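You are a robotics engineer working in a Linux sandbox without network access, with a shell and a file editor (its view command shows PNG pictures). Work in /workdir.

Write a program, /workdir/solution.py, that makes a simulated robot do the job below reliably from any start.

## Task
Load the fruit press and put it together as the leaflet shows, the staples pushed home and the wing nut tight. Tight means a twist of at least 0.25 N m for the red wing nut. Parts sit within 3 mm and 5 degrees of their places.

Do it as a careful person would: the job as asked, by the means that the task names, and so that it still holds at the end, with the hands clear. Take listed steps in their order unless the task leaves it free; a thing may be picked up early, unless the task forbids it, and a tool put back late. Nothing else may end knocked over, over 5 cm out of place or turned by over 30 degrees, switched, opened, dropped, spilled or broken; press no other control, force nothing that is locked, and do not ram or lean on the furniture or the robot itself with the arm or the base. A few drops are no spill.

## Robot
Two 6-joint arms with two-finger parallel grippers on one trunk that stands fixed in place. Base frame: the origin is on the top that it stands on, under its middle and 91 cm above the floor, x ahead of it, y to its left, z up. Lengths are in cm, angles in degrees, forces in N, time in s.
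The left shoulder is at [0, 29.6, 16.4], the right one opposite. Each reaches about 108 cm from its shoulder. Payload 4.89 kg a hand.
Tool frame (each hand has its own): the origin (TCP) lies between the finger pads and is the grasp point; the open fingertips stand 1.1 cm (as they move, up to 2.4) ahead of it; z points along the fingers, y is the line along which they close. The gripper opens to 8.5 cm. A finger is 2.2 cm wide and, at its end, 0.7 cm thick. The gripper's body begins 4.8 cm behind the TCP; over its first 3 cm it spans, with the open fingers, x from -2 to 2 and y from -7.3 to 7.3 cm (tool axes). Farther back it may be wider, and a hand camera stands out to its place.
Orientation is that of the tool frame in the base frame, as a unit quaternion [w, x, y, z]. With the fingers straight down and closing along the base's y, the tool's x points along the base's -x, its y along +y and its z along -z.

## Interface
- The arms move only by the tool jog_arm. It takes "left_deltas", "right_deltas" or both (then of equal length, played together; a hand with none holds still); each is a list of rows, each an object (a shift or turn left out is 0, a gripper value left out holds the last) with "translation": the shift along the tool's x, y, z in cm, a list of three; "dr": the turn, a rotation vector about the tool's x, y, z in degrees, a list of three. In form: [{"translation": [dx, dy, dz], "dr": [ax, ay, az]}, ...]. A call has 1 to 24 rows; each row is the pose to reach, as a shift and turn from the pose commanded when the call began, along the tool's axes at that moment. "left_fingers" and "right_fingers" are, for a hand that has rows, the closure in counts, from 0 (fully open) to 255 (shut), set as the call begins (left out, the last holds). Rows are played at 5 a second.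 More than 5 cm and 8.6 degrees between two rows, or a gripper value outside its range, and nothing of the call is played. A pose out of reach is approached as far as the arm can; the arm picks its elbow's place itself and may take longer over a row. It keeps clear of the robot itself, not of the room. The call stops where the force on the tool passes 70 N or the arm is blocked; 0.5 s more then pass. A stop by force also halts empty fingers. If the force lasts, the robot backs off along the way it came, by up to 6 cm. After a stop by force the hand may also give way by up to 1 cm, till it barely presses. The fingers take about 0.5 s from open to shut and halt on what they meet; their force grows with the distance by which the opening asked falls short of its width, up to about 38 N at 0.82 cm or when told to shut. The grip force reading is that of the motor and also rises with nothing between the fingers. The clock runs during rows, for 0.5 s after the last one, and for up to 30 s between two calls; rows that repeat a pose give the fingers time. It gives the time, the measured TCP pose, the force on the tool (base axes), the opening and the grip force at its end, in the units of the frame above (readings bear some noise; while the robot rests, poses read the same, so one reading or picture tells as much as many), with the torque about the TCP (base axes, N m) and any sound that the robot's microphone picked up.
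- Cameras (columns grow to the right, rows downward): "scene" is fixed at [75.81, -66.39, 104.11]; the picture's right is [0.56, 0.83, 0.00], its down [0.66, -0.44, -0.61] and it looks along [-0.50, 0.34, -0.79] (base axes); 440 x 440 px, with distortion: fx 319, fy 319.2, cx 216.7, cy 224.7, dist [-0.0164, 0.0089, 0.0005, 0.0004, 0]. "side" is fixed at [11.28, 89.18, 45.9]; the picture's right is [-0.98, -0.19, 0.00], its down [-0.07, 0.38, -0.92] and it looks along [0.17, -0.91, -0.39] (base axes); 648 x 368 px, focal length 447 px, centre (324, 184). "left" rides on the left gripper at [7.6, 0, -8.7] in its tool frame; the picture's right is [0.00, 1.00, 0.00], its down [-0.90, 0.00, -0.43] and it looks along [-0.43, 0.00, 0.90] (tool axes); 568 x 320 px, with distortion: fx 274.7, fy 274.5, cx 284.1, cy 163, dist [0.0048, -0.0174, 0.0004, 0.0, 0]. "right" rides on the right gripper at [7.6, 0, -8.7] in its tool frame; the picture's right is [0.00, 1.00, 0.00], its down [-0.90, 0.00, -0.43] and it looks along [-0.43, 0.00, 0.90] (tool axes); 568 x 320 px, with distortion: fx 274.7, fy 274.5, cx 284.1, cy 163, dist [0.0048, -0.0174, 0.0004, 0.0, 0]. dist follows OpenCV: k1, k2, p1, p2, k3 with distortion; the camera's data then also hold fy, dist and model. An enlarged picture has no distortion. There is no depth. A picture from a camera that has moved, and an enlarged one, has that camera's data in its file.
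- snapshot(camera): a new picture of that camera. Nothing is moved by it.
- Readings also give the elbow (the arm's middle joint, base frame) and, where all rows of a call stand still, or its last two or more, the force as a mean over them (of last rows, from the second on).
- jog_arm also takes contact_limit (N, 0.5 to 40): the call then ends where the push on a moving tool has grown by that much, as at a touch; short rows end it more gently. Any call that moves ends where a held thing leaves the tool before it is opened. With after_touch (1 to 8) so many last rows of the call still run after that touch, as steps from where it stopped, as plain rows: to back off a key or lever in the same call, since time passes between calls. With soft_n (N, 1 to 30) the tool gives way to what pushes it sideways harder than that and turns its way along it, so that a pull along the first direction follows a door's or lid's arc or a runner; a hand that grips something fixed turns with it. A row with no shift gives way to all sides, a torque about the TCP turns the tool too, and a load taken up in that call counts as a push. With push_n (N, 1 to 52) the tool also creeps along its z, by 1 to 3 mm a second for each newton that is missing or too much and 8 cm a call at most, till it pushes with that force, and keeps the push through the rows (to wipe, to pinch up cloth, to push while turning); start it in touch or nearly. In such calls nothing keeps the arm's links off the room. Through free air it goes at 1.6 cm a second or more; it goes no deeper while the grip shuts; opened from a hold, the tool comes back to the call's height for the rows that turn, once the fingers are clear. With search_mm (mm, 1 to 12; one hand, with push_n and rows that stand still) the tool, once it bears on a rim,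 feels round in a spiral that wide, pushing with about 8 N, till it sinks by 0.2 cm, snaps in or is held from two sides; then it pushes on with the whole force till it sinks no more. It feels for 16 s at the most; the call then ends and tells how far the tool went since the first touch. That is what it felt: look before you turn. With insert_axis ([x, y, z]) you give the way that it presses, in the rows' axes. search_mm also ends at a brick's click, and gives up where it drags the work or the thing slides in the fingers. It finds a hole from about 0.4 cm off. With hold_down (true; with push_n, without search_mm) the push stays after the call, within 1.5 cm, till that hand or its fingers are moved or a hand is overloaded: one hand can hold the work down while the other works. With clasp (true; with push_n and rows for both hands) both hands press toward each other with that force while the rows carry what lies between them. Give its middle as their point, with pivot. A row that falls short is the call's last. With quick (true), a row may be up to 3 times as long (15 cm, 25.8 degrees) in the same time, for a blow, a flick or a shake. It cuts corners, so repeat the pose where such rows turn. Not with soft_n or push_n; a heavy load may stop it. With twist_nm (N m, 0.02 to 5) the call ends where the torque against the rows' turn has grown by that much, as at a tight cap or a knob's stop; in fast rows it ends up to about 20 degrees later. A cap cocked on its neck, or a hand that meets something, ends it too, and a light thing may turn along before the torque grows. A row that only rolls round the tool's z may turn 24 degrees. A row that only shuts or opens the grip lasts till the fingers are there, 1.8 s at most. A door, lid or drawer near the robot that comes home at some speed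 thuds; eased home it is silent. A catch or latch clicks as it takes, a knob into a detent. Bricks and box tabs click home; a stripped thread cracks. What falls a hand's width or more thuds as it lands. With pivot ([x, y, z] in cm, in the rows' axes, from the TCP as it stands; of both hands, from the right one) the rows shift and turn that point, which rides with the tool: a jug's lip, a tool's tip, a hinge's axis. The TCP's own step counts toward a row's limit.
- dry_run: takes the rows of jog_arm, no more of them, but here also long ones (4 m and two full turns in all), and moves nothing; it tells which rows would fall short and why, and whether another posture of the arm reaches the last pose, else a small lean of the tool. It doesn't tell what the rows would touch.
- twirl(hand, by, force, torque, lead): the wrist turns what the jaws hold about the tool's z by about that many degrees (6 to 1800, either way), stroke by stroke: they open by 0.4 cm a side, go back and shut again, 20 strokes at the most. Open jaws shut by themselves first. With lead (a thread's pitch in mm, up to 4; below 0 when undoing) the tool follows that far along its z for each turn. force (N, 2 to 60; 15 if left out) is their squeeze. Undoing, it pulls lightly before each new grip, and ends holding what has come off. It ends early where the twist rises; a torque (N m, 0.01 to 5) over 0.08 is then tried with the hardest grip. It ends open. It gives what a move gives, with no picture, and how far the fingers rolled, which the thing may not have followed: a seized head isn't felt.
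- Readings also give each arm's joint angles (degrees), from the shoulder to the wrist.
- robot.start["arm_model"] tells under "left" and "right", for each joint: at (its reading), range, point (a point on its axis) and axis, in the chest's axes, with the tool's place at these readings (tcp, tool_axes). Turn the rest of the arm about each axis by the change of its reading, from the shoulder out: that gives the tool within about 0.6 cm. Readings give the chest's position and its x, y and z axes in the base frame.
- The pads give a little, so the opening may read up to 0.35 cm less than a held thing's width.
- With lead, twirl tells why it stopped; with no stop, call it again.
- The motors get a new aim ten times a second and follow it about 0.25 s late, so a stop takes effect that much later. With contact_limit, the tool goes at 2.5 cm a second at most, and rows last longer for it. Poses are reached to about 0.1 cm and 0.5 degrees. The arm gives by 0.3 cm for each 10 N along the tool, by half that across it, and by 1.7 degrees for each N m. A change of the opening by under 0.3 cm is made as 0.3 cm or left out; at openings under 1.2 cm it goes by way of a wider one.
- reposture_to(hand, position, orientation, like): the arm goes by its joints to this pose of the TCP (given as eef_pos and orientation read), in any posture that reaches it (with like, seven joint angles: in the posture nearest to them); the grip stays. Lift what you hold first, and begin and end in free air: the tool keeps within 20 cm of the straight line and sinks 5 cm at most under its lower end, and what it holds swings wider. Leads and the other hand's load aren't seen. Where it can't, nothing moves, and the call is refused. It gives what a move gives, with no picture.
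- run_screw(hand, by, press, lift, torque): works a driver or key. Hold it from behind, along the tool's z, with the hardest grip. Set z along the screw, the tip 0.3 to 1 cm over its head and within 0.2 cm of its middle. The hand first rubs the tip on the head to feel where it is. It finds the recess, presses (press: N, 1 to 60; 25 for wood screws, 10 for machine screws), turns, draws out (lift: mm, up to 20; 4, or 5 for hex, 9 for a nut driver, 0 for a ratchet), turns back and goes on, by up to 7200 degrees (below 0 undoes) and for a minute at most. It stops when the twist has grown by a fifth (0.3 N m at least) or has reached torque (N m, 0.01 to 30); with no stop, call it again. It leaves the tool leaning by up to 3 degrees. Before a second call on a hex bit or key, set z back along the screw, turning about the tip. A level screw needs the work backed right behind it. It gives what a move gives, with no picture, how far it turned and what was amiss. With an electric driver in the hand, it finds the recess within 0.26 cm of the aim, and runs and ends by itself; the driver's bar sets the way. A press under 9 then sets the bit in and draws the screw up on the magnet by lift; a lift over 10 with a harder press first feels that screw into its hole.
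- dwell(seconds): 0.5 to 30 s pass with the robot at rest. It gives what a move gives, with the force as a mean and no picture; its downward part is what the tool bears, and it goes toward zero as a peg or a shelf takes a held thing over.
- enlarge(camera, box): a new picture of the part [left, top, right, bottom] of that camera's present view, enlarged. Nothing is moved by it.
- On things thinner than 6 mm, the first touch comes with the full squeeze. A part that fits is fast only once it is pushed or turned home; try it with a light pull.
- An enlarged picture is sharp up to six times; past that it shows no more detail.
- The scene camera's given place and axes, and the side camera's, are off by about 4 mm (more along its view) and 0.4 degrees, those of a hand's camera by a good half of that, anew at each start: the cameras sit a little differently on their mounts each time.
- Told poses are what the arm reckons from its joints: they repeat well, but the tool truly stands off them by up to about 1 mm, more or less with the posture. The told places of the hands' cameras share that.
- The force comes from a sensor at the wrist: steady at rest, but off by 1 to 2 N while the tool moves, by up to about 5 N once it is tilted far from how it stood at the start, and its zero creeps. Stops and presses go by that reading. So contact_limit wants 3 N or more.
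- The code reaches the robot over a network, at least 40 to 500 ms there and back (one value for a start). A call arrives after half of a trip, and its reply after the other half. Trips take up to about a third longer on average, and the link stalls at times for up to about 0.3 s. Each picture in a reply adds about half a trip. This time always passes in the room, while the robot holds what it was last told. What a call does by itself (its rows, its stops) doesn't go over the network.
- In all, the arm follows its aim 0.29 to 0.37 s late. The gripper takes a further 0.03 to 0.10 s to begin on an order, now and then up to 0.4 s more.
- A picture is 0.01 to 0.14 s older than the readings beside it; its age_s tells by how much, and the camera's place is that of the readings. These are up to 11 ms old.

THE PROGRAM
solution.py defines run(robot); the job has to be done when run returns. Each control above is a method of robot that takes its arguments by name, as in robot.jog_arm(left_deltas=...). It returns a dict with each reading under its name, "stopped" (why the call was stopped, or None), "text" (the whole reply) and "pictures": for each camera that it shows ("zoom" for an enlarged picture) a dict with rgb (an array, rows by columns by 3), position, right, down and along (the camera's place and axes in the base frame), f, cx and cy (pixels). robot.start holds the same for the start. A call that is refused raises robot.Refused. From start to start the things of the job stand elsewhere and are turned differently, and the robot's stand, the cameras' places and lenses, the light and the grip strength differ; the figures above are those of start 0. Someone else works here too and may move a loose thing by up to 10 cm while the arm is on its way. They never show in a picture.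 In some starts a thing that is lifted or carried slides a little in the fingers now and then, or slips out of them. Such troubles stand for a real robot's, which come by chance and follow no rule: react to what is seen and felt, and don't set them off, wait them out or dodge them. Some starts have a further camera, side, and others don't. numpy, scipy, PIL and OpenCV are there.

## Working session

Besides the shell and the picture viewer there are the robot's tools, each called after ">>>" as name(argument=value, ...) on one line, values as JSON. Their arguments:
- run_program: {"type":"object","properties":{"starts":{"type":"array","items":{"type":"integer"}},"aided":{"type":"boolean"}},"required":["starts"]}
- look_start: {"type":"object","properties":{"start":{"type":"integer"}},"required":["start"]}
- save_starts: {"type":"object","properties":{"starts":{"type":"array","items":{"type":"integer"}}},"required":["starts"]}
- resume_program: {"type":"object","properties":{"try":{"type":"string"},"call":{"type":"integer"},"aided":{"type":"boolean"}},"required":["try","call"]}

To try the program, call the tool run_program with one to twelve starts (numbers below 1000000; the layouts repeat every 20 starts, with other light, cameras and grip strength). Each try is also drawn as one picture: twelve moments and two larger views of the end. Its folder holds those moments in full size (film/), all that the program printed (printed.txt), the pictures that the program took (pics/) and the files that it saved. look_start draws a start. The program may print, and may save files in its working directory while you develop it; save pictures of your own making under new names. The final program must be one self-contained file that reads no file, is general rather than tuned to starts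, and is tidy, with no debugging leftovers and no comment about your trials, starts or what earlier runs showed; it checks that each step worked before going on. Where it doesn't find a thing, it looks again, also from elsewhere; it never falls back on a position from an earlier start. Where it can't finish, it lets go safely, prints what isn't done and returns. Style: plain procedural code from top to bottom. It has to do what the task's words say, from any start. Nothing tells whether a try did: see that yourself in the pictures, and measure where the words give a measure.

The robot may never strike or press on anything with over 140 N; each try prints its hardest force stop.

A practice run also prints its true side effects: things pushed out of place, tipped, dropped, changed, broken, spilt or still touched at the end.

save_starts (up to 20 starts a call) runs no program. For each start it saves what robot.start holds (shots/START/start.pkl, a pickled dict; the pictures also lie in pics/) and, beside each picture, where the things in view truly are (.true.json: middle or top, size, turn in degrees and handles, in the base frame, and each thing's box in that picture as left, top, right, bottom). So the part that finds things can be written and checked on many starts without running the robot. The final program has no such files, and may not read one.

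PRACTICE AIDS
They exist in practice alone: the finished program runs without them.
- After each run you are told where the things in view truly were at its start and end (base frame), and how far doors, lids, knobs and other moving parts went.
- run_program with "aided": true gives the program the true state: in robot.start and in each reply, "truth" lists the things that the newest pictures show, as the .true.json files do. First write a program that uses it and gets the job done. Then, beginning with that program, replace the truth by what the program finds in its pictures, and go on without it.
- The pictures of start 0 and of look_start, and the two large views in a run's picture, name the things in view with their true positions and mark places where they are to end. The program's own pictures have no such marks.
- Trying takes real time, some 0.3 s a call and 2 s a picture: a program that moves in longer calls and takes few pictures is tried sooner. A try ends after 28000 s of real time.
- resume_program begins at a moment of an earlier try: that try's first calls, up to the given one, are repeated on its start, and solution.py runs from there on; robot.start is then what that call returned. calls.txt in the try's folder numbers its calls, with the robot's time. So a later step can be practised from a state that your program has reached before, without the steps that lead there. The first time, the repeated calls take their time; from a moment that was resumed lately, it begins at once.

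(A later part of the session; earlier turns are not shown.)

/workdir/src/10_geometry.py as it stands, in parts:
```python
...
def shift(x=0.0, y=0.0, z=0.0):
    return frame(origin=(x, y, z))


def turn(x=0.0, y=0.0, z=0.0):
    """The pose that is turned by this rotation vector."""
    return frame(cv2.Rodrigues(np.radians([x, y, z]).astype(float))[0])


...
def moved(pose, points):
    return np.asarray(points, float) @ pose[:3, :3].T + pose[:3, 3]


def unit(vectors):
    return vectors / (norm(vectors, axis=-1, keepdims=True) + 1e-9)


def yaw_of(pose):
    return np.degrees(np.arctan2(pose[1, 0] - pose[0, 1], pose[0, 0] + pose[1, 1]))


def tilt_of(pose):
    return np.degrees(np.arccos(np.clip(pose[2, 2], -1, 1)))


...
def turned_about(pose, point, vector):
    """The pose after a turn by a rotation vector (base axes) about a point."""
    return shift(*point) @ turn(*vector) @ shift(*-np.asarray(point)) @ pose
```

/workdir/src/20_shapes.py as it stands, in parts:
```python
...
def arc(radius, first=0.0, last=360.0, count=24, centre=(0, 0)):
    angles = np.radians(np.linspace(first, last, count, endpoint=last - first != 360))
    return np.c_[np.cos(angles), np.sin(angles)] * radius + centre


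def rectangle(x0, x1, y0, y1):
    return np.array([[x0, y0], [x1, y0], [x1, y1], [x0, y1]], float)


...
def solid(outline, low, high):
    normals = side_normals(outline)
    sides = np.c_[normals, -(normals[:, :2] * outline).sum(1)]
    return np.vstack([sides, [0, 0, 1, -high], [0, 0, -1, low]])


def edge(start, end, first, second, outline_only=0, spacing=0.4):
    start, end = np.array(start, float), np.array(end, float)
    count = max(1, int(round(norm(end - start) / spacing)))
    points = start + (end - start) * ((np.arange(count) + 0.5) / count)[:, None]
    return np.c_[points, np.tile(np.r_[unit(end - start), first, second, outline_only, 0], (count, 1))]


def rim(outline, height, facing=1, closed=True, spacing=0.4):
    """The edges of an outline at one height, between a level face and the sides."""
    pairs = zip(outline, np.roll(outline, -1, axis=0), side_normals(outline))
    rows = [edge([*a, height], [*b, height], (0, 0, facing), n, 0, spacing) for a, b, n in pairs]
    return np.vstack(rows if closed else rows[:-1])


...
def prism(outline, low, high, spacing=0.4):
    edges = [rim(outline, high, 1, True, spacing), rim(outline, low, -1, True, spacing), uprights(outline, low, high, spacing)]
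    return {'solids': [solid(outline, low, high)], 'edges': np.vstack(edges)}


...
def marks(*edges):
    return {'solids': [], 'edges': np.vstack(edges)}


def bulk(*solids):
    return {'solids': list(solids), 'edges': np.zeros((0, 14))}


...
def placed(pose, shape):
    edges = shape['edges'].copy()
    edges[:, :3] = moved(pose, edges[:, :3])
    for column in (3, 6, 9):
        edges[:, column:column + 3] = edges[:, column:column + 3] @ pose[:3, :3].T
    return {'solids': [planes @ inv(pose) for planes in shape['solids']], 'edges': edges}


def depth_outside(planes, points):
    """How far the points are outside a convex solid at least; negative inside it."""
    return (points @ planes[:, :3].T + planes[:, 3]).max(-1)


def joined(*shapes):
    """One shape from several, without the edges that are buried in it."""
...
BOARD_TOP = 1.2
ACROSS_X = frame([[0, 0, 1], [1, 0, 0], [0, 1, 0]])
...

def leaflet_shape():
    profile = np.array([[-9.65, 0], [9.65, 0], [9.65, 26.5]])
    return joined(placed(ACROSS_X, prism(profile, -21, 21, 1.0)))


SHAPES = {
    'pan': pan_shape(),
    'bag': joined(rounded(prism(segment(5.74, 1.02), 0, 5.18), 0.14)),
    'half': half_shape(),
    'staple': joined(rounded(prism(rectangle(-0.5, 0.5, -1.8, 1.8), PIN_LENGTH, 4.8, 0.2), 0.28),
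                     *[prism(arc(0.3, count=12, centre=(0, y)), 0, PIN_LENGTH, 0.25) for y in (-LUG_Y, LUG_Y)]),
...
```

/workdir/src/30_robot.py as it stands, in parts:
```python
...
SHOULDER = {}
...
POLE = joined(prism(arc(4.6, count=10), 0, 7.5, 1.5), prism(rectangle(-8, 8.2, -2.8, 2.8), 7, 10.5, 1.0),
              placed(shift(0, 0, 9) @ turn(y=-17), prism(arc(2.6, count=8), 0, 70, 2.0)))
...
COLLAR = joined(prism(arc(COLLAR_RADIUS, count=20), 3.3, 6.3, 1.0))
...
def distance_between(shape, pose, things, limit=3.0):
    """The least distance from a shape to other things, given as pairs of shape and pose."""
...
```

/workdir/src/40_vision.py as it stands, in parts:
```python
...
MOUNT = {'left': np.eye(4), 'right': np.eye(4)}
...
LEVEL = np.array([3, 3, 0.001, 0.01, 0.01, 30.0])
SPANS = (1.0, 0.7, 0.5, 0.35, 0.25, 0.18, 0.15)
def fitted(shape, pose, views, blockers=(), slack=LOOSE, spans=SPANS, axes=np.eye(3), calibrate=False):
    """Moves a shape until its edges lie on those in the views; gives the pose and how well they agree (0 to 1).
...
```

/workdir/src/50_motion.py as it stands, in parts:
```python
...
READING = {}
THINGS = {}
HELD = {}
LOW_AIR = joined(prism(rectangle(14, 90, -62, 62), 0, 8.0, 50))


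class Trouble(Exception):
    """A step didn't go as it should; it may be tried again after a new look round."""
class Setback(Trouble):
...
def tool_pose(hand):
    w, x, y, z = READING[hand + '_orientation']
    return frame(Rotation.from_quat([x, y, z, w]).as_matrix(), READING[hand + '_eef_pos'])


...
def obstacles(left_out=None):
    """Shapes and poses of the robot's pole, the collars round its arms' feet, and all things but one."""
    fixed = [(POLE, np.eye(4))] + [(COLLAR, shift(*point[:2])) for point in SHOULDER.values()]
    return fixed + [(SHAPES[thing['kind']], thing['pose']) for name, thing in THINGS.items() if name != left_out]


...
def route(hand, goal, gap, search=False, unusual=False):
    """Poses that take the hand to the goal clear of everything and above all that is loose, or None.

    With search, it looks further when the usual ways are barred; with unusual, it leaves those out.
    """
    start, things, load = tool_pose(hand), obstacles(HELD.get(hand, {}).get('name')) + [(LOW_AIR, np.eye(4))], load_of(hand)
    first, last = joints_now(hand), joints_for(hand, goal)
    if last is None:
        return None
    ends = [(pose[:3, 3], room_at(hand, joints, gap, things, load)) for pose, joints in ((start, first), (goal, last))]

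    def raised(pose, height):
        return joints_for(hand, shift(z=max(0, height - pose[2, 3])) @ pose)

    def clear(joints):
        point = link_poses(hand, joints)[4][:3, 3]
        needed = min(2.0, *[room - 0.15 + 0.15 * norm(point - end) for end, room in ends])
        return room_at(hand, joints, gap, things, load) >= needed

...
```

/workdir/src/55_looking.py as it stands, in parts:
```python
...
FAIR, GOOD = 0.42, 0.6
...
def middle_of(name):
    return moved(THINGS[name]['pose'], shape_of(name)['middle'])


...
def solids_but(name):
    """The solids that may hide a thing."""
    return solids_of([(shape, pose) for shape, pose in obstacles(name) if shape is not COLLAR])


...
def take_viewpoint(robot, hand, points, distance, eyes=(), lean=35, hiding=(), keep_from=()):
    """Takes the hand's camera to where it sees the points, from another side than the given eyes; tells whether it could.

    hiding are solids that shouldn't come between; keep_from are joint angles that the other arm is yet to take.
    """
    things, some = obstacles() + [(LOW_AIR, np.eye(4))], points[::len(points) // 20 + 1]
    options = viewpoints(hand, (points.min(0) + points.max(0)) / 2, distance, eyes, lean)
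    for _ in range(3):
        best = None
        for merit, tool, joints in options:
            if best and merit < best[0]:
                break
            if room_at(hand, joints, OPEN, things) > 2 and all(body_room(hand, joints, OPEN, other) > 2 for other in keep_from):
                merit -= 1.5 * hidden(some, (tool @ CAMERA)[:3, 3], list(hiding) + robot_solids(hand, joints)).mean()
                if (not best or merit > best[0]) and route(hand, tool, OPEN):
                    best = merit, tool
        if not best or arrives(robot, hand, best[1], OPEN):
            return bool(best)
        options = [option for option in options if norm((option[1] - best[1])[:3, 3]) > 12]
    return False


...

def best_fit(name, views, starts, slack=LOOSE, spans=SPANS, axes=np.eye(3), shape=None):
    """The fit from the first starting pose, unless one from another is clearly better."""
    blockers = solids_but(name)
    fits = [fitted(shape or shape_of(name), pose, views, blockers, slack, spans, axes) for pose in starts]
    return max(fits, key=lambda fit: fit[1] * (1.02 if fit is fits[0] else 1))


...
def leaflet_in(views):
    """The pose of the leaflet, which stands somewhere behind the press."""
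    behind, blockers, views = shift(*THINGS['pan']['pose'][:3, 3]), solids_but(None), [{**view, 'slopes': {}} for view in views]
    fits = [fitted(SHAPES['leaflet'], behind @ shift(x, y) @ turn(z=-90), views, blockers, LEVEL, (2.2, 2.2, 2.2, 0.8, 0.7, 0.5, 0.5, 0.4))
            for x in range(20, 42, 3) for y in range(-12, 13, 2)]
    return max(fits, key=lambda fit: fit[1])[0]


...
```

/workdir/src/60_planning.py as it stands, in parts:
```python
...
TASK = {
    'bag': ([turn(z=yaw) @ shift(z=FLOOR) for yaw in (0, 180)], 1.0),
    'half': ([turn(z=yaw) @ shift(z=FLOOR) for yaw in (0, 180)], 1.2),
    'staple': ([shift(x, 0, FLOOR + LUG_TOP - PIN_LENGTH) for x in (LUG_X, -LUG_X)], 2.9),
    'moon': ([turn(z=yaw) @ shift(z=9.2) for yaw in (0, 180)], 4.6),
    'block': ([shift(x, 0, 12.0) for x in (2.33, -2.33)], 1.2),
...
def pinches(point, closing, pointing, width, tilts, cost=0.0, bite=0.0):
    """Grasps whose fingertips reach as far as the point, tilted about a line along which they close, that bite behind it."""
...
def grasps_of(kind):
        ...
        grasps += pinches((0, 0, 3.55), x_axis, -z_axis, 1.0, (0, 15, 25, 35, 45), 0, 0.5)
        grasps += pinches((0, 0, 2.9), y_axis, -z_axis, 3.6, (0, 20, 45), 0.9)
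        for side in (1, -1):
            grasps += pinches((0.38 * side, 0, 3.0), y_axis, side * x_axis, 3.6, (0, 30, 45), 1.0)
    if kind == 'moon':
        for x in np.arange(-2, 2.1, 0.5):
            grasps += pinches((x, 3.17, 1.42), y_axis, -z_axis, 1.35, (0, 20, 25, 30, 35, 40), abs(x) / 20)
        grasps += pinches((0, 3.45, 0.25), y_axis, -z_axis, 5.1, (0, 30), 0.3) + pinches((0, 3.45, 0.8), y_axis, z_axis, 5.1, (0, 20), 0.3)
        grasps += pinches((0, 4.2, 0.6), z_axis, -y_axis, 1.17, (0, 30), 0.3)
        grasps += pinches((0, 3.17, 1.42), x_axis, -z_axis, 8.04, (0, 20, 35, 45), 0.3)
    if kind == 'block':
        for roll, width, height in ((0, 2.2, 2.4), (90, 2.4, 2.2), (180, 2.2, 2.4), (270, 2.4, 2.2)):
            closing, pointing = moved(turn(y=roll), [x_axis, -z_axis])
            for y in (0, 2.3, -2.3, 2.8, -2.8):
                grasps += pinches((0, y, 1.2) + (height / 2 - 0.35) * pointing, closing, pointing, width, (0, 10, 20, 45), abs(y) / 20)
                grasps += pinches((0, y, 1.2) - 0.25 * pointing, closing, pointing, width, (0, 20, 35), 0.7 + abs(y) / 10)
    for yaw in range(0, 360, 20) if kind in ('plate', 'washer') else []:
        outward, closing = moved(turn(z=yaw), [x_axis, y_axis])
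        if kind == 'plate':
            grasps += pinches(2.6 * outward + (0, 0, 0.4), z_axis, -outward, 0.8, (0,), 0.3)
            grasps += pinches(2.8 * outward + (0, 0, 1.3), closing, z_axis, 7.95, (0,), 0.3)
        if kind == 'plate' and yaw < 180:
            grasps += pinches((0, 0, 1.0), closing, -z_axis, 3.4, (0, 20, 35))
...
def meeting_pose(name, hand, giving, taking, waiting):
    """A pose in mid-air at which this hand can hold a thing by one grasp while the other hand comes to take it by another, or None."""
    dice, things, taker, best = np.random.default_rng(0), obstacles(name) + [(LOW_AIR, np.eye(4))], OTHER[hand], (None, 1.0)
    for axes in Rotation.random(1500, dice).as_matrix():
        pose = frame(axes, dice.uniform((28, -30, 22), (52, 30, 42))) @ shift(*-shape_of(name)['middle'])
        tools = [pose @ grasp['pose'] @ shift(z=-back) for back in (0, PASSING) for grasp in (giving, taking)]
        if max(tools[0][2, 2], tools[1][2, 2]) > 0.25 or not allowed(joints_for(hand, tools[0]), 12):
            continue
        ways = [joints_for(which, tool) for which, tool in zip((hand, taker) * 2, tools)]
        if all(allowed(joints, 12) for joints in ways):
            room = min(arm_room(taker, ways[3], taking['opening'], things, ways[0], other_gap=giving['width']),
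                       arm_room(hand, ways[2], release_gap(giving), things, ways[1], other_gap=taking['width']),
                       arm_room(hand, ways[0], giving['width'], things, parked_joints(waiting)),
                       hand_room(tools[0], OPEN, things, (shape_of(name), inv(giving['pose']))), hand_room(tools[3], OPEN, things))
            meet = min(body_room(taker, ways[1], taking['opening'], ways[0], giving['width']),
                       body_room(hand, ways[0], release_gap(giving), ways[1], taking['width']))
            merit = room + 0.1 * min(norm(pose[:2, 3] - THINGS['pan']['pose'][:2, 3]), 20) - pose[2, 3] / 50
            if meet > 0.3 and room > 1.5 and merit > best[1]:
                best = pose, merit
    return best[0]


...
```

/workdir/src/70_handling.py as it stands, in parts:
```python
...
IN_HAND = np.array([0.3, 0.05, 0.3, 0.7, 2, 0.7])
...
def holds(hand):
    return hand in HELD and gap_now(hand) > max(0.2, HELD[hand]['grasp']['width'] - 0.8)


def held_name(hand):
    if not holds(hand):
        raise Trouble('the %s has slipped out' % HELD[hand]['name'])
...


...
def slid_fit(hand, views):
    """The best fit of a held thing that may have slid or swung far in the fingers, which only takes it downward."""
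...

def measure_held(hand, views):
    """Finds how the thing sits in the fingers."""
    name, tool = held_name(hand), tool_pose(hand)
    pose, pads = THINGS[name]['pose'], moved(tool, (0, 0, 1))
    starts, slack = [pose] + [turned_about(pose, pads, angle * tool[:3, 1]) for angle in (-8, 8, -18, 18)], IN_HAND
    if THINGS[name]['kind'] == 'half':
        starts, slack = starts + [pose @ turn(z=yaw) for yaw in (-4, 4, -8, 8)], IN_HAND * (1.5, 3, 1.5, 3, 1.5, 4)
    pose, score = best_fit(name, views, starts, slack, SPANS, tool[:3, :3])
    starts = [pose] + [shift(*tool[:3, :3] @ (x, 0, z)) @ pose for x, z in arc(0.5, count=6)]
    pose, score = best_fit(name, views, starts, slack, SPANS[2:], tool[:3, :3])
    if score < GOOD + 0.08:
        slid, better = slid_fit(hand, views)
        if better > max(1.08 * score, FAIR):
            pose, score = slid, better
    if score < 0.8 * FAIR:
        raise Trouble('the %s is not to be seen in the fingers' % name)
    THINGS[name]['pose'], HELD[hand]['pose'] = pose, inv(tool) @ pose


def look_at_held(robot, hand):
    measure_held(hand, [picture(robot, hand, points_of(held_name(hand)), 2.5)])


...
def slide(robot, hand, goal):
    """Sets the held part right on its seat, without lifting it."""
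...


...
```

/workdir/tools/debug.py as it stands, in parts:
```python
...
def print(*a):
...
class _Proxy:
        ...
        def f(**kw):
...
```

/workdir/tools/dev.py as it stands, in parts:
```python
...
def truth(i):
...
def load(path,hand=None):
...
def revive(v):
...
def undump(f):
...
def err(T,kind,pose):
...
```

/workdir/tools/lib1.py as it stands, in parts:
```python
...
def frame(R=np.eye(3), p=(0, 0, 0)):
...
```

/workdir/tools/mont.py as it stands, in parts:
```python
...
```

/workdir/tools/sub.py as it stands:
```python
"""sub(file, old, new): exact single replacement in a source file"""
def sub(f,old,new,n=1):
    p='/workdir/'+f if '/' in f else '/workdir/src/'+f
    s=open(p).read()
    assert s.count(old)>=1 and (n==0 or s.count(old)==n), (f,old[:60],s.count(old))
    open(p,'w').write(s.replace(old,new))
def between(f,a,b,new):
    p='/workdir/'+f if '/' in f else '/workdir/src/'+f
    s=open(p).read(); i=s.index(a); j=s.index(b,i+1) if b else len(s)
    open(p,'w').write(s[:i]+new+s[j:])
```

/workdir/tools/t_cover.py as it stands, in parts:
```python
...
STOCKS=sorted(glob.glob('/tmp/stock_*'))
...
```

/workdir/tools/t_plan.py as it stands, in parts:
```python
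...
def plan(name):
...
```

View /workdir/v/a.png

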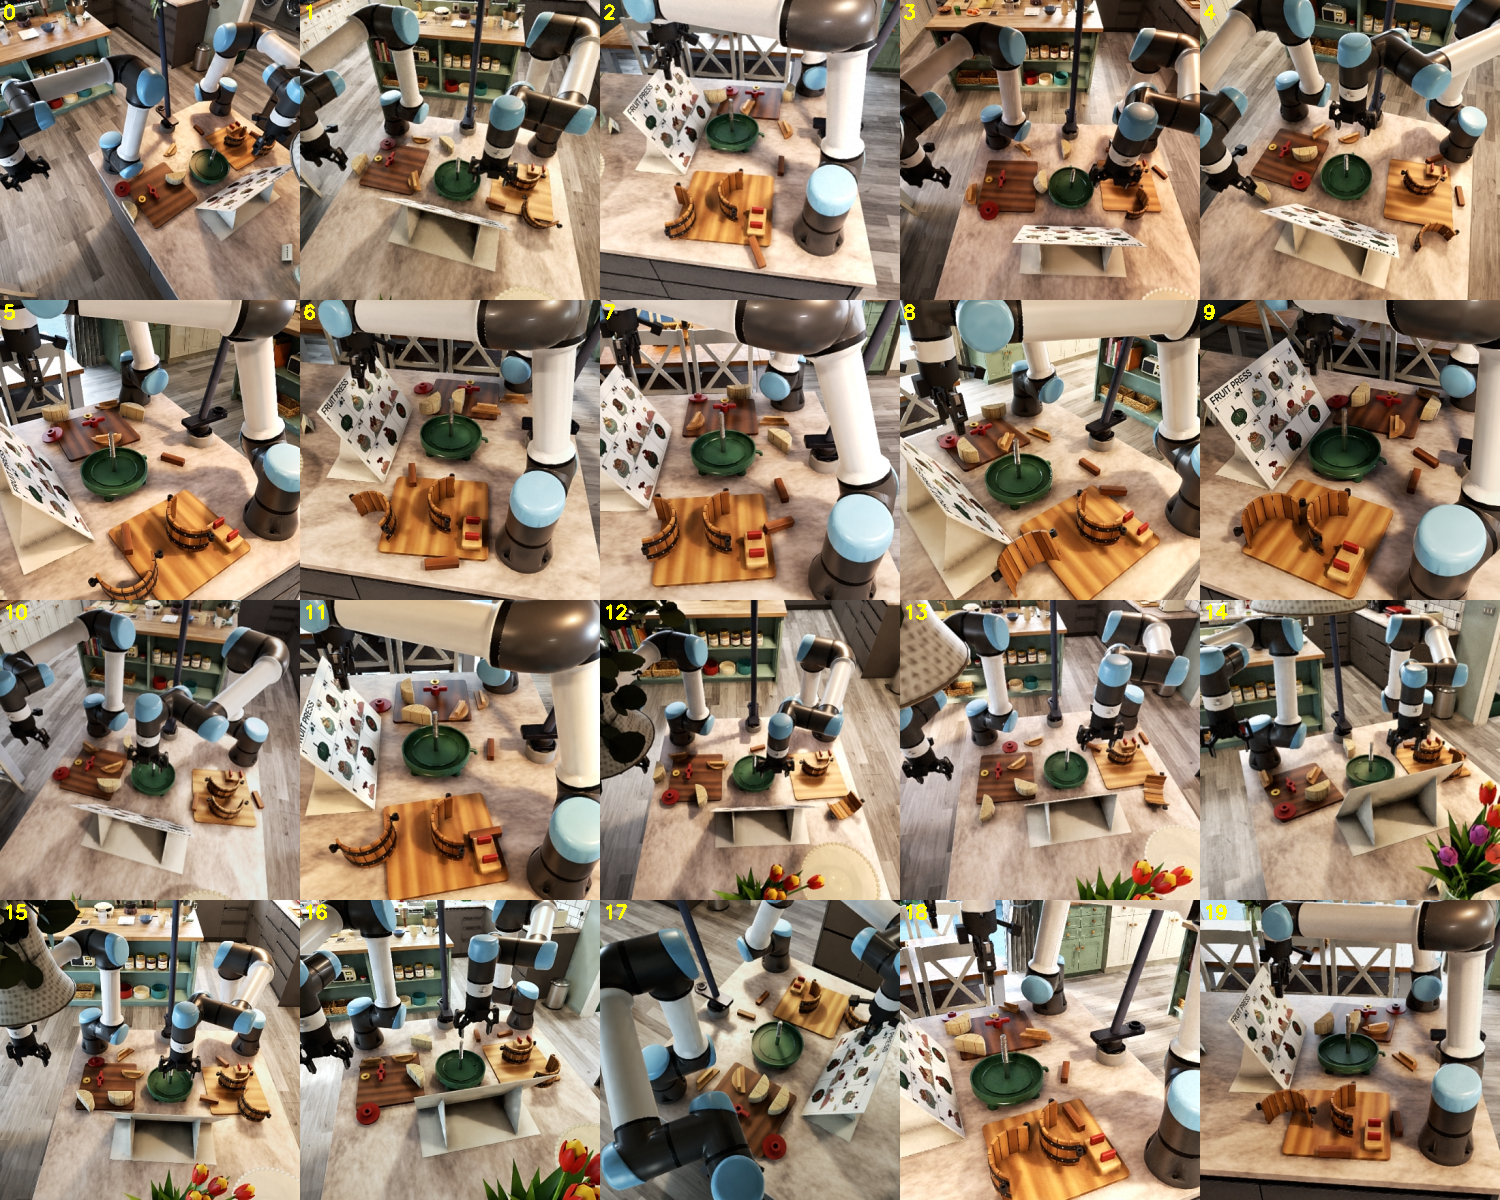

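```bash
cd /workdir; cat > /tmp/e.py <<'E'
exec(open('/workdir/tools/sub.py').read())
between('20_shapes.py','def leaflet_shape','SHAPES = {','''def leaflet_shape():
    """A card that leans back on a stand."""
    profile, facing = np.array([[-9.65, 0], [9.65, 0], [4.5, 26.5]]), (0, -0.88, 0.47)
    card = [(-21, -9.65, 0), (21, -9.65, 0), (21, 4.5, 26.5), (-21, 4.5, 26.5)]
    edges = [edge(a, b, facing, np.negative(facing), 0, 1.0) for a, b in zip(card, card[1:] + card[:1])]
    return joined(marks(*edges, rim(rectangle(-21, 21, -9.6, 9.65), 0.1, spacing=1.0)),
                  bulk(solid(profile, -21, 21) @ inv(ACROSS_X)))


''')
sub('50_motion.py',"""LOW_AIR = joined(prism(rectangle(14, 90, -62, 62), 0, 8.0, 50))
""","""BEYOND = joined(prism(rectangle(78, 130, -90, 90), 0, 120, 200))
LOW_AIR = joined(prism(rectangle(14, 90, -62, 62), 0, 8.0, 50))
LEAFLET_AIR = joined(placed(ACROSS_X, prism(np.array([[-11.5, 0], [12, 0], [12, 28], [3.5, 28]]), -22.5, 22.5, 3.0)))
""")
sub('50_motion.py','''    """Shapes and poses of the robot's pole, the collars round its arms' feet, and all things but one."""
    fixed = [(POLE, np.eye(4))] + [(COLLAR, shift(*point[:2])) for point in SHOULDER.values()]
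    return fixed + [(SHAPES[thing['kind']], thing['pose']) for name, thing in THINGS.items() if name != left_out]
''','''    """Shapes and poses of the robot's pole, the collars round its arms' feet, the room beyond the work, and all things but one."""
    fixed = [(POLE, np.eye(4)), (BEYOND, np.eye(4))] + [(COLLAR, shift(*point[:2])) for point in SHOULDER.values()]
    return fixed + [(SHAPES[thing['kind']], thing['pose']) for name, thing in THINGS.items() if name != left_out]


def kept_clear(left_out=None):
    """The obstacles, and the air that a travelling arm leaves over the table and round the leaflet."""
    around = [(LEAFLET_AIR, THINGS['leaflet']['pose'])] if 'leaflet' in THINGS else []
    return obstacles(left_out) + [(LOW_AIR, np.eye(4))] + around
''')
sub('50_motion.py',"obstacles(HELD.get(hand, {}).get('name')) + [(LOW_AIR, np.eye(4))]","kept_clear(HELD.get(hand, {}).get('name'))")
sub('55_looking.py',"obstacles() + [(LOW_AIR, np.eye(4))]","kept_clear()")
sub('55_looking.py',"if shape is not COLLAR])","if shape is not COLLAR and shape is not BEYOND])")
sub('60_planning.py',"obstacles(name) + [(LOW_AIR, np.eye(4))]","kept_clear(name)")
sub('80_job.py',"obstacles() + [(LOW_AIR, np.eye(4))]","kept_clear()")
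E
python3 /tmp/e.py; grep -n LOW_AIR src/*; cat tools/t_plan.py; cat > /tmp/t1.py <<'E'
exec(open('/workdir/tools/dev.py').read())
from multiprocessing import Pool
cv2.setNumThreads(1)
def one(f):
    V,T,M,TR=pickle.load(open(f,'rb')); THINGS.clear(); THINGS['pan']=T['pan']; MOUNT.update(M); V=[revive(v) for v in V]
    t=[t for t in truth(int(f.split('start')[1].split('/')[0])) if t['kind']=='leaflet'][0]
    P=leaflet_in(V); sc=fitted(SHAPES['leaflet'],P,V,solids_but(None),LEVEL,(0.5,0.4))[1]
    return '%s %s %.1f %.2f'%(f[14:],P[:2,3]-t['centre'][:2],yaw_of(P)-t['yaw'],sc)
F=[f for f in sorted(glob.glob('/workdir/runs/*/survey*.pkl')) if int(f.split('survey')[-1][:-4])<45 and any(x in f for x in ('016_','020_','021_'))]
with Pool(2) as p:
    for l in p.imap(one,F): print(l,flush=True)
E
time python3 /tmp/t1.py
```

```text
src/50_motion.py:8:LOW_AIR = joined(prism(rectangle(14, 90, -62, 62), 0, 8.0, 50))
src/50_motion.py:49:    return obstacles(left_out) + [(LOW_AIR, np.eye(4))] + around
"""t_plan.py [filter]: plans the whole job from the saved first surveys"""
exec(open('/workdir/tools/t_stock.py').read().split("def one(")[0])
def stock(f):
    c='/tmp/stock_%s.pkl'%f.split('/')[-2]
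    if not os.path.exists(c):
        V,T=loadsurvey(f); take_stock(V); pickle.dump(THINGS,open(c,'wb'))
    T=pickle.load(open(c,'rb')); THINGS.clear(); THINGS.update(T); READING.update(tried=[],barred=[],time=0)
def plan(name):
    kind=THINGS[name]['kind']; t0=time.time()
    taken=[THINGS[o]['seat'] for o in seated(kind)]
    places=[(n,seat@like) for n,seat in enumerate(TASK[kind][0]) if n not in taken for like in likes_of(kind)]
    goals,grasps=[THINGS['pan']['pose']@p for n,p in places],takeable(name,THINGS[name]['pose'])
    move=plan_move(name,THINGS[name]['pose'],grasps,goals); how=''
    if not move:
        d=plan_detour(name,grasps,goals)
        if d: how='DETOUR(%s room %.1f slant %d)'%(d['hand'][0],d['room'],d['slant']); move=plan_move(name,d['goal'],takeable(name,d['goal']),goals)
        else:
            h=plan_handover(name,grasps,goals); how='HANDOVER' if h else 'NONE(%d grasps)'%len(grasps)
            if h: move=plan_passing(name,h['hand'],h['grasp'],goals,h['parking'])
    i=next(i for i,g in enumerate(goals) if g is move['goal']) if move else 0
    return how,places[i][0],goals[i],time.time()-t0,move
def one(f):
    stock(f); out=[]; tt=0
    for kind in TASK:
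        for name in sorted([n for n in THINGS if THINGS[n]['kind']==kind],key=lambda n:-THINGS[n]['score']):
            how,seat,goal,dt,move=plan(name); tt+=dt
            if move and move.get('room',9)<1.8 or move and move.get('slant'): how+=' %s room %.1f slant %d'%(move['hand'][0],move['room'],move['slant'])
            if how: out.append('%s %s %.0fs'%(name,how,dt))
            THINGS[name].update(pose=goal,seat=seat)
    return '%s %.0fs '%(f.split('/')[-2],tt)+' | '.join(out)
if __name__=='__main__':
    with Pool(2) as p: print('\n'.join(p.map(one,files(),1)))
016_start34/survey36.pkl [ 0.28 -0.06] 0.3 0.36
016_start38/survey36.pkl [ 0.25 -0.06] 0.1 0.34
016_start40/survey36.pkl [0.13 0.01] 0.5 0.34
016_start44/survey36.pkl [0.09 0.06] -0.2 0.35
016_start45/survey34.pkl [ 0.14 -0.09] -0.0 0.31
016_start46/survey34.pkl [ 0.12 -0.02] -0.3 0.31
016_start59/survey36.pkl [ 0.16 -0.08] 0.1 0.35
016_start70/survey36.pkl [ 0.1  -0.09] 0.1 0.38
020_start28/survey36.pkl [ 0.18 -0.02] -0.1 0.31
020_start33/survey36.pkl [ 0.2  -0.12] -0.2 0.33
020_start40/survey34.pkl [0.11 0.01] 0.5 0.35
020_start42/survey36.pkl [ 0.49 -0.18] -0.8 0.25
020_start43/survey34.pkl [ 0.16 -0.03] 0.3 0.33
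020_start44/survey36.pkl [0.08 0.03] -0.2 0.38
020_start52/survey34.pkl [0.17 0.01] -0.3 0.33
020_start70/survey34.pkl [ 0.11 -0.09] 0.1 0.39
021_start27/survey34.pkl [ 0.18 -0.13] -0.4 0.43
021_start35/survey36.pkl [ 0.25 -0.18] -0.7 0.40
021_start36/survey34.pkl [ 0.13 -0.02] -0.1 0.36
021_start51/survey36.pkl [0.21 0.04] 0.1 0.40
021_start57/survey34.pkl [0.02 0.02] -0.4 0.41
021_start61/survey36.pkl [0.03 0.04] 0.1 0.33
021_start68/survey36.pkl [ 0.18 -0.02] 0.1 0.33
021_start90/survey34.pkl [ 0.04 -0.15] -0.3 0.32
real	3m11.840s
user	6m12.473s
sys	0m2.445s
```

```bash
cd /workdir; cat > tools/t_fallen.py <<'E'
"""t_fallen.py rests | first count kinds...: plans for parts that have fallen into any stable rest"""
exec(open('/workdir/tools/t_cover.py').read().split("def scene(")[0])
def rests_of(K):
    c='/tmp/rests_%s.pkl'%K
    if os.path.exists(c): return pickle.load(open(c,'rb'))
    shape=SHAPES[K]; P=shape['edges'][:,:3]; dice=np.random.default_rng(0)
    Q=dice.uniform(P.min(0),P.max(0),(200000,3)); inside=np.any([depth_outside(s,Q)<0 for s in shape['solids']],0)
    if K in('plate','washer','nut'): inside&=norm(Q[:,:2],axis=1)>0.85
    com=Q[inside].mean(0); com[np.abs(com)<0.03]=0; P=P-com; out=[]
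    for d in unit(dice.normal(size=(300,3))):
        for s in [0.12]*40+[0.04]*20+[0.01]*10+[0.003]*10:
            D=unit(np.vstack([d,d+dice.normal(size=(30,3))*s])); d=D[(D@P.T).max(1).argmin()]
        key=np.array([abs(d[0]),d[1] if K in('bag','half','moon') else abs(d[1]),abs(d[2]) if K in('bag','washer','block') else d[2]])
        if K in('plate','washer'): key=np.array([0,norm(key[:2]),key[2]])
        for o in out:
            if norm(o[0]-key)<0.15: o[2]+=1; break
        else: out.append([key,d,1])
    out=sorted([(n/300,d) for k,d,n in out if n>2],key=lambda o:-o[0]); pickle.dump(out,open(c,'wb')); return out
def scene(seed,kinds):
    dice=np.random.default_rng(seed)
    T=pickle.load(open(STOCKS[dice.integers(len(STOCKS))],'rb')); THINGS.clear(); THINGS.update(T); READING.update(tried=[],barred=[],time=0)
    K=kinds[seed%len(kinds)]; pan=THINGS['pan']['pose']; R=rests_of(K); r=seed//len(kinds)%len(R)
    for kind in TASK:
        names=[n for n in THINGS if THINGS[n]['kind']==kind]
        if kind==K: break
        for i,n in enumerate(names): THINGS[n].update(pose=pan@TASK[kind][0][i],seat=i)
    name=names[0]; shape=SHAPES[K]; THINGS.pop('holder of '+name,None)
    if len(names)>1 and dice.random()<0.5: THINGS[names[1]].update(pose=pan@TASK[K][0][0],seat=0)
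    boards=[(SHAPES['board'],t['pose']) for t in THINGS.values() if t['kind']=='board']
    rest=frame(Rotation.align_vectors([[0,0,-1]],[R[r][1]])[0].as_matrix())
    while True:
        c=dice.uniform((12,-48),(54,48))
        if min(norm(c-s[:2]) for s in SHOULDER.values())<14: continue
        p=shift(*c)@turn(z=dice.uniform(0,360))@rest@shift(*-shape['middle']); pts=moved(p,shape['edges'][:,:3]); floor=np.zeros(len(pts))
        for s,b in boards: floor[depth_outside(s['solids'][0][:-2],moved(inv(b),pts))<0]=BOARD_TOP
        if floor.min()!=floor.max(): continue
        pose=shift(z=(floor-pts[:,2]).max())@p
        gap=distance_between(shape,pose,[(s,q) for s,q in obstacles(name) if s is not SHAPES['board']],9)
        if gap>1.0: break
    THINGS[name]['pose']=pose
    return name,gap,r
def one(a):
    name,gap,r=scene(*a); how,seat,goal,dt,move=plan(name); p=THINGS[name]['pose']
    return how.split('(')[0],r,'%d %s rest %d %s yaw %.0f tilt %.0f gap %.1f %s %.0fs'%(a[0],name,r,middle_of(name),yaw_of(p),tilt_of(p),gap,how,dt)
if __name__=='__main__':
    import collections
    if sys.argv[1]=='rests':
        for K in TASK: print(K,' | '.join('%d: %.2f %s'%(i,p,d) for i,(p,d) in enumerate(rests_of(K))))
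        sys.exit()
    kinds=sys.argv[3:]; C=collections.defaultdict(str)
    seeds=[int(x) for x in sys.argv[1].split(',')] if ',' in sys.argv[1] else range(int(sys.argv[1]),int(sys.argv[1])+int(sys.argv[2]))
    with Pool(2) as p:
        for how,r,text in p.imap(one,[(s,kinds) for s in seeds]):
            C[text.split()[1],r]+=(how or '.')[0]
            if how=='NONE' and os.environ.get('V') or ',' in sys.argv[1]: print(text,flush=True)
    for k in sorted(C): print(k,C[k])
E
ls /tmp/stock_* | wc -l; python3 tools/t_fallen.py rests
```

```text
29
bag 0: 0.36 [0.12 0.99 0.  ] | 1: 0.36 [-0.  0. -1.] | 2: 0.28 [-0. -1.  0.]
half 0: 0.44 [-0.  1. -0.] | 1: 0.25 [ 0. -1.  0.] | 2: 0.17 [-0.  0.  1.] | 3: 0.14 [-0.  0. -1.]
staple 0: 0.79 [ 1.  0. -0.] | 1: 0.14 [-0. -1. -0.] | 2: 0.07 [-0.  0.  1.]
moon 0: 0.33 [-0. -0. -1.] | 1: 0.29 [0.  0.6 0.8] | 2: 0.25 [-0.   -0.71  0.7 ] | 3: 0.12 [ 0. -0.  1.]
block 0: 0.49 [ 1. -0. -0.] | 1: 0.47 [-0. -0. -1.] | 2: 0.04 [ 0. -1.  0.]
plate 0: 0.58 [-0. -0.  1.] | 1: 0.42 [-0. -0. -1.]
washer 0: 1.00 [-0. -0. -1.]
nut 0: 0.52 [ 0.23 -0.97  0.  ] | 1: 0.26 [-0.  0.  1.] | 2: 0.22 [-0.  0. -1.]
```

```bash
cd /workdir; time timeout 570 python3 tools/t_fallen.py 0 144 bag half staple moon block plate washer nut
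```

```text
('bag', 0) HHHHHH
('bag', 1) ....D.
('bag', 2) HHHHHH
('block', 0) HHHHHH
('block', 1) ......
('block', 2) ......
('half', 0) ...H.
('half', 1) N.N.N
('half', 2) HHHH
('half', 3) ....
('moon', 0) .....
('moon', 1) NNNNN
('moon', 2) NNNN
('moon', 3) HHHH
('nut', 0) HHHNHH
('nut', 1) HHHHHH
('nut', 2) ..D...
('plate', 0) HHHHHHHHH
('plate', 1) .........
('staple', 0) ......
('staple', 1) ..N...
('staple', 2) HNHNHH
('washer', 0) ..................
real	3m33.857s
user	7m0.100s
sys	0m0.101s
```

```bash
cd /workdir; cat > /tmp/e.py <<'E'
exec(open('/workdir/tools/sub.py').read())
sub('60_planning.py',"""        grasps += pinches((0, 4.2, 0.6), z_axis, -y_axis, 1.17, (0, 30), 0.3)
        grasps += pinches((0, 3.17, 1.42), x_axis, -z_axis, 8.04, (0, 20, 35, 45), 0.3)
""","""        grasps += pinches((0, 3.17, 1.42), x_axis, -z_axis, 8.04, (0, 20, 35, 45), 0.3)
        for x in (0, 2.3, -2.3):
            grasps += pinches((x, 4.15, 0.6), z_axis, -y_axis, 1.17, (0, 20), 0.3) + pinches((1.5 * x, 2.2, 0.6), z_axis, y_axis, 1.17, (0, 20), 0.3)
        for side in (1, -1):
            grasps += pinches((3.6 * side, 2.8, 0.6), z_axis, -side * x_axis, 1.17, (0, 40, 55), 0.4)
""")
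E
python3 /tmp/e.py; time V=1 timeout 570 python3 tools/t_fallen.py 0 96 moon half moon nut
```

```text
37 half 1 rest 1 [20.12  3.04  3.35] yaw 85 tilt 90 gap 1.2 NONE(0 grasps) 0s
79 nut rest 1 [17.28 -2.14  1.49] yaw 135 tilt 180 gap 2.4 NONE(8 grasps) 3s
85 half 1 rest 1 [19.47  2.44  3.35] yaw 51 tilt 90 gap 1.6 NONE(0 grasps) 0s
('half', 0) .D....
('half', 1) H.N..N
('half', 2) HHHHHH
('half', 3) ......
('moon', 0) ............
('moon', 1) HHHHHHHHHHHH
('moon', 2) HHHHHHHHHHHH
('moon', 3) HHHHHHHHHHHH
('nut', 0) HHHHHHHH
('nut', 1) HHHHHHNH
('nut', 2) .....D..
real	2m45.742s
user	5m25.278s
sys	0m0.127s
```

```bash
cd /workdir; for r in runs/0{0[89],1[0-9],2[0-9]}_*; do [ -f $r/log.txt ] || continue; echo "$(basename $r) takes $(grep -c ' closed [1-9]' $r/log.txt) $(grep -E ' fall ' $r/log.txt | sed -E 's/ +/ /g; s/\[ /[/g' | awk '{printf "| %s %s %s%s%s%s %s", $1,$4,$5,$6,$7,$8,$9}')"; done 2>/dev/null | awk '$3>8 || NF>3' | cut -c1-200
```

```text
013_start45 takes 0 | [226 half 1[32.5528.466.68] yaw
013_start47 takes 0 | [655 nut [33.31-35.12.43]yaw -0.4| [716 nut [37.17-23.152.55]yaw -97.7
016_start34 takes 17 
016_start38 takes 19 
016_start44 takes 11 
016_start45 takes 20 | [654 nut [39.02-11.952.44]yaw 22.5
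016_start46 takes 20 | [307 staple 2[19.6444.045.9 ]
016_start59 takes 19 
016_start70 takes 4 | [320 staple 2[22.3139.495.63] yaw
020_start28 takes 9 
020_start33 takes 20 
020_start40 takes 20 
020_start42 takes 19 
020_start43 takes 20 
020_start44 takes 24 | [739 nut [32.33-33.952.42]yaw -1.3
020_start52 takes 19 
020_start70 takes 9 | [125 bag 2[16.18-20.812.78] yaw| [524 moon 2[23.15-41.152.32] yaw| [733 moon 2[45.8950.032.41] yaw
021_start27 takes 19 | [417 moon 2[23.17-19.532.63] yaw| [814 moon 2[15.83-23.174.09] yaw
021_start35 takes 18 
021_start36 takes 19 
021_start51 takes 19 
021_start57 takes 20 | [770 nut [35.06-35.162.42]yaw 0.5
021_start61 takes 19 
021_start68 takes 20 
021_start90 takes 19 
```

```bash
cd /workdir; cat > tools/t_held.py <<'E'
"""t_held.py tag filters...: measure_held on the dumps; errors against the truth are saved in /tmp/held_TAG.pkl"""
exec(open('/workdir/tools/dev.py').read())
from multiprocessing import Pool
cv2.setNumThreads(1)
def one(f):
    d=undump(f); name=d['name']; k=THINGS[name]['kind']; t0=time.time()
    if not holds(d['hand']): return None
    try: measure_held(d['hand'],d['views'])
    except Trouble: return f,k,len(d['views']),np.full(3,9.),9,0
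    e,t=err(d['truth'],k,THINGS[name]['pose'])
    if t is None or norm(e)>4: return None
    tl=tilt_of(THINGS[name]['pose']); dt=min(abs(tl-t['tilt']),abs(180-tl-t['tilt']),abs(abs(90-tl)-t['tilt']) if k=='block' else 99)
    return f,k,len(d['views']),e,dt,time.time()-t0
F=[f for f in sorted(glob.glob('/workdir/runs/*/f*_held.pkl')) if any(x in f for x in sys.argv[2:])]
with Pool(2) as p: R=[r for r in p.map(one,F,4) if r]
pickle.dump(R,open('/tmp/held_%s.pkl'%sys.argv[1],'wb'))
for k in TASK:
    for n in (1,2):
        E=np.array([norm(r[3]) for r in R if r[1]==k and r[2]==n]); D=np.array([r[4] for r in R if r[1]==k and r[2]==n])
        if len(E): print(k,n,len(E),'median %.2f p95 %.2f max %.2f >0.5: %d  tilt>4: %d'%(np.median(E),np.percentile(E,95),E.max(),(E>0.5).sum(),(D>4).sum()))
E
time timeout 575 python3 tools/t_held.py old 021_ 020_start44 020_start4
```

```text
bag 1 58 median 0.12 p95 0.25 max 1.39 >0.5: 1  tilt>4: 1
bag 2 77 median 0.12 p95 0.26 max 1.60 >0.5: 3  tilt>4: 3
half 1 48 median 0.13 p95 0.18 max 0.22 >0.5: 0  tilt>4: 0
half 2 72 median 0.13 p95 0.27 max 0.38 >0.5: 0  tilt>4: 0
staple 1 48 median 0.31 p95 0.87 max 1.20 >0.5: 18  tilt>4: 9
staple 2 48 median 0.11 p95 0.33 max 1.06 >0.5: 2  tilt>4: 3
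moon 1 55 median 0.13 p95 0.22 max 0.34 >0.5: 0  tilt>4: 0
moon 2 75 median 0.12 p95 0.22 max 0.29 >0.5: 0  tilt>4: 0
block 1 52 median 0.14 p95 0.41 max 0.57 >0.5: 1  tilt>4: 6
block 2 74 median 0.10 p95 0.20 max 0.22 >0.5: 0  tilt>4: 0
plate 1 24 median 0.10 p95 0.27 max 0.34 >0.5: 0  tilt>4: 0
plate 2 36 median 0.12 p95 0.24 max 0.30 >0.5: 0  tilt>4: 0
washer 1 24 median 0.11 p95 0.16 max 0.18 >0.5: 0  tilt>4: 0
washer 2 36 median 0.11 p95 0.19 max 0.23 >0.5: 0  tilt>4: 0
nut 1 26 median 0.12 p95 0.24 max 0.26 >0.5: 0  tilt>4: 0
nut 2 24 median 0.12 p95 0.20 max 0.24 >0.5: 0  tilt>4: 0
real	2m1.564s
user	3m48.734s
sys	0m10.879s
```

```bash
cd /workdir; cat > /tmp/e.py <<'E'
exec(open('/workdir/tools/sub.py').read())
between('70_handling.py','def measure_held','def look_at_held','''def measure_held(hand, views):
    """Finds how the thing sits in the fingers. One view alone has to speak clearly for a slide."""
    name, tool = held_name(hand), tool_pose(hand)
    pose, pads, doubt = THINGS[name]['pose'], moved(tool, (0, 0, 1)), 1.02 if len(views) > 1 else 1.12
    starts = [pose, tool @ inv(HELD[hand]['grasp']['pose'])] + [turned_about(pose, pads, angle * tool[:3, 1]) for angle in (-8, 8, -18, 18)]
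    slack = IN_HAND
    if THINGS[name]['kind'] == 'half':
        starts, slack = starts + [pose @ turn(z=yaw) for yaw in (-4, 4, -8, 8)], IN_HAND * (1.5, 3, 1.5, 3, 1.5, 4)
    pose, score = best_fit(name, views, starts, slack, SPANS, tool[:3, :3], doubt=doubt)
    starts = [pose] + [shift(*tool[:3, :3] @ (x, 0, z)) @ pose for x, z in arc(0.5, count=6)]
    pose, score = best_fit(name, views, starts, slack, SPANS[2:], tool[:3, :3], doubt=doubt)
    if score < GOOD + 0.08:
        slid, better = slid_fit(hand, views)
        if better > max((doubt + 0.06) * score, FAIR):
            pose, score = slid, better
    if score < 0.8 * FAIR:
        raise Trouble('the %s is not to be seen in the fingers' % name)
    THINGS[name]['pose'], HELD[hand]['pose'] = pose, inv(tool) @ pose


''')
sub('55_looking.py','''axes=np.eye(3), shape=None):
    """The fit from the first starting pose, unless one from another is clearly better."""''','''axes=np.eye(3), shape=None, doubt=1.02):
    """The fit from the first starting pose, unless one from another is better by the factor of doubt."""''')
sub('55_looking.py',"(1.02 if fit is fits[0] else 1)","(doubt if fit is fits[0] else 1)")
E
python3 /tmp/e.py; time timeout 575 python3 tools/t_held.py new 021_ 020_start44 020_start4 | grep -E "^(bag|staple|block|half)"; python3 - <<'E'
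import pickle,numpy as np
np.set_printoptions(precision=2,suppress=True)
for r in pickle.load(open('/tmp/held_new.pkl','rb')):
    if (np.linalg.norm(r[3])>0.45 or r[4]>5): print(r[0][14:],r[1],r[2],r[3],'%.0f'%r[4])
E
```

```text
bag 1 58 median 0.12 p95 0.25 max 0.33 >0.5: 0  tilt>4: 0
bag 2 77 median 0.12 p95 0.20 max 0.33 >0.5: 0  tilt>4: 0
half 1 48 median 0.13 p95 0.18 max 0.24 >0.5: 0  tilt>4: 0
half 2 72 median 0.13 p95 0.27 max 0.38 >0.5: 0  tilt>4: 0
staple 1 48 median 0.22 p95 0.75 max 1.20 >0.5: 8  tilt>4: 4
staple 2 48 median 0.12 p95 0.26 max 0.59 >0.5: 1  tilt>4: 0
block 1 52 median 0.14 p95 0.37 max 0.44 >0.5: 0  tilt>4: 5
block 2 74 median 0.10 p95 0.20 max 0.22 >0.5: 0  tilt>4: 0
020_start40/f268_held.pkl staple 1 [-0.72  0.09 -0.53] 17
020_start40/f319_held.pkl staple 1 [-0.27 -0.03 -0.2 ] 6
020_start43/f279_held.pkl staple 1 [-0.23 -0.01 -0.47] 1
021_start27/f315_held.pkl staple 1 [-0.31  0.03 -0.35] 2
021_start35/f308_held.pkl staple 1 [-0.72  0.04 -0.41] 15
021_start36/f508_held.pkl block 1 [ 0.1  -0.04 -0.42] 6
021_start51/f322_held.pkl staple 1 [-0.42  0.02 -0.4 ] 0
021_start57/f385_held.pkl staple 1 [ 0.19  0.03 -0.57] 1
021_start57/f639_held.pkl block 1 [-0.05 -0.04 -0.38] 8
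021_start61/f324_held.pkl staple 1 [-1.17  0.15  0.23] 16
021_start61/f338_held.pkl staple 2 [-0.51  0.16  0.26] 1
021_start61/f471_held.pkl block 1 [-0.26 -0.   -0.23] 7
021_start61/f475_held.pkl block 1 [-0.24  0.04 -0.13] 7
021_start68/f374_held.pkl staple 1 [-0.25 -0.03 -0.56] 0
021_start68/f421_held.pkl staple 1 [-0.35  0.08 -0.28] 0
021_start90/f280_held.pkl staple 1 [-0.2  -0.   -0.48] 0
021_start90/f555_held.pkl block 1 [-0.01 -0.   -0.41] 7
real	2m7.172s
user	4m2.507s
sys	0m8.792s
```

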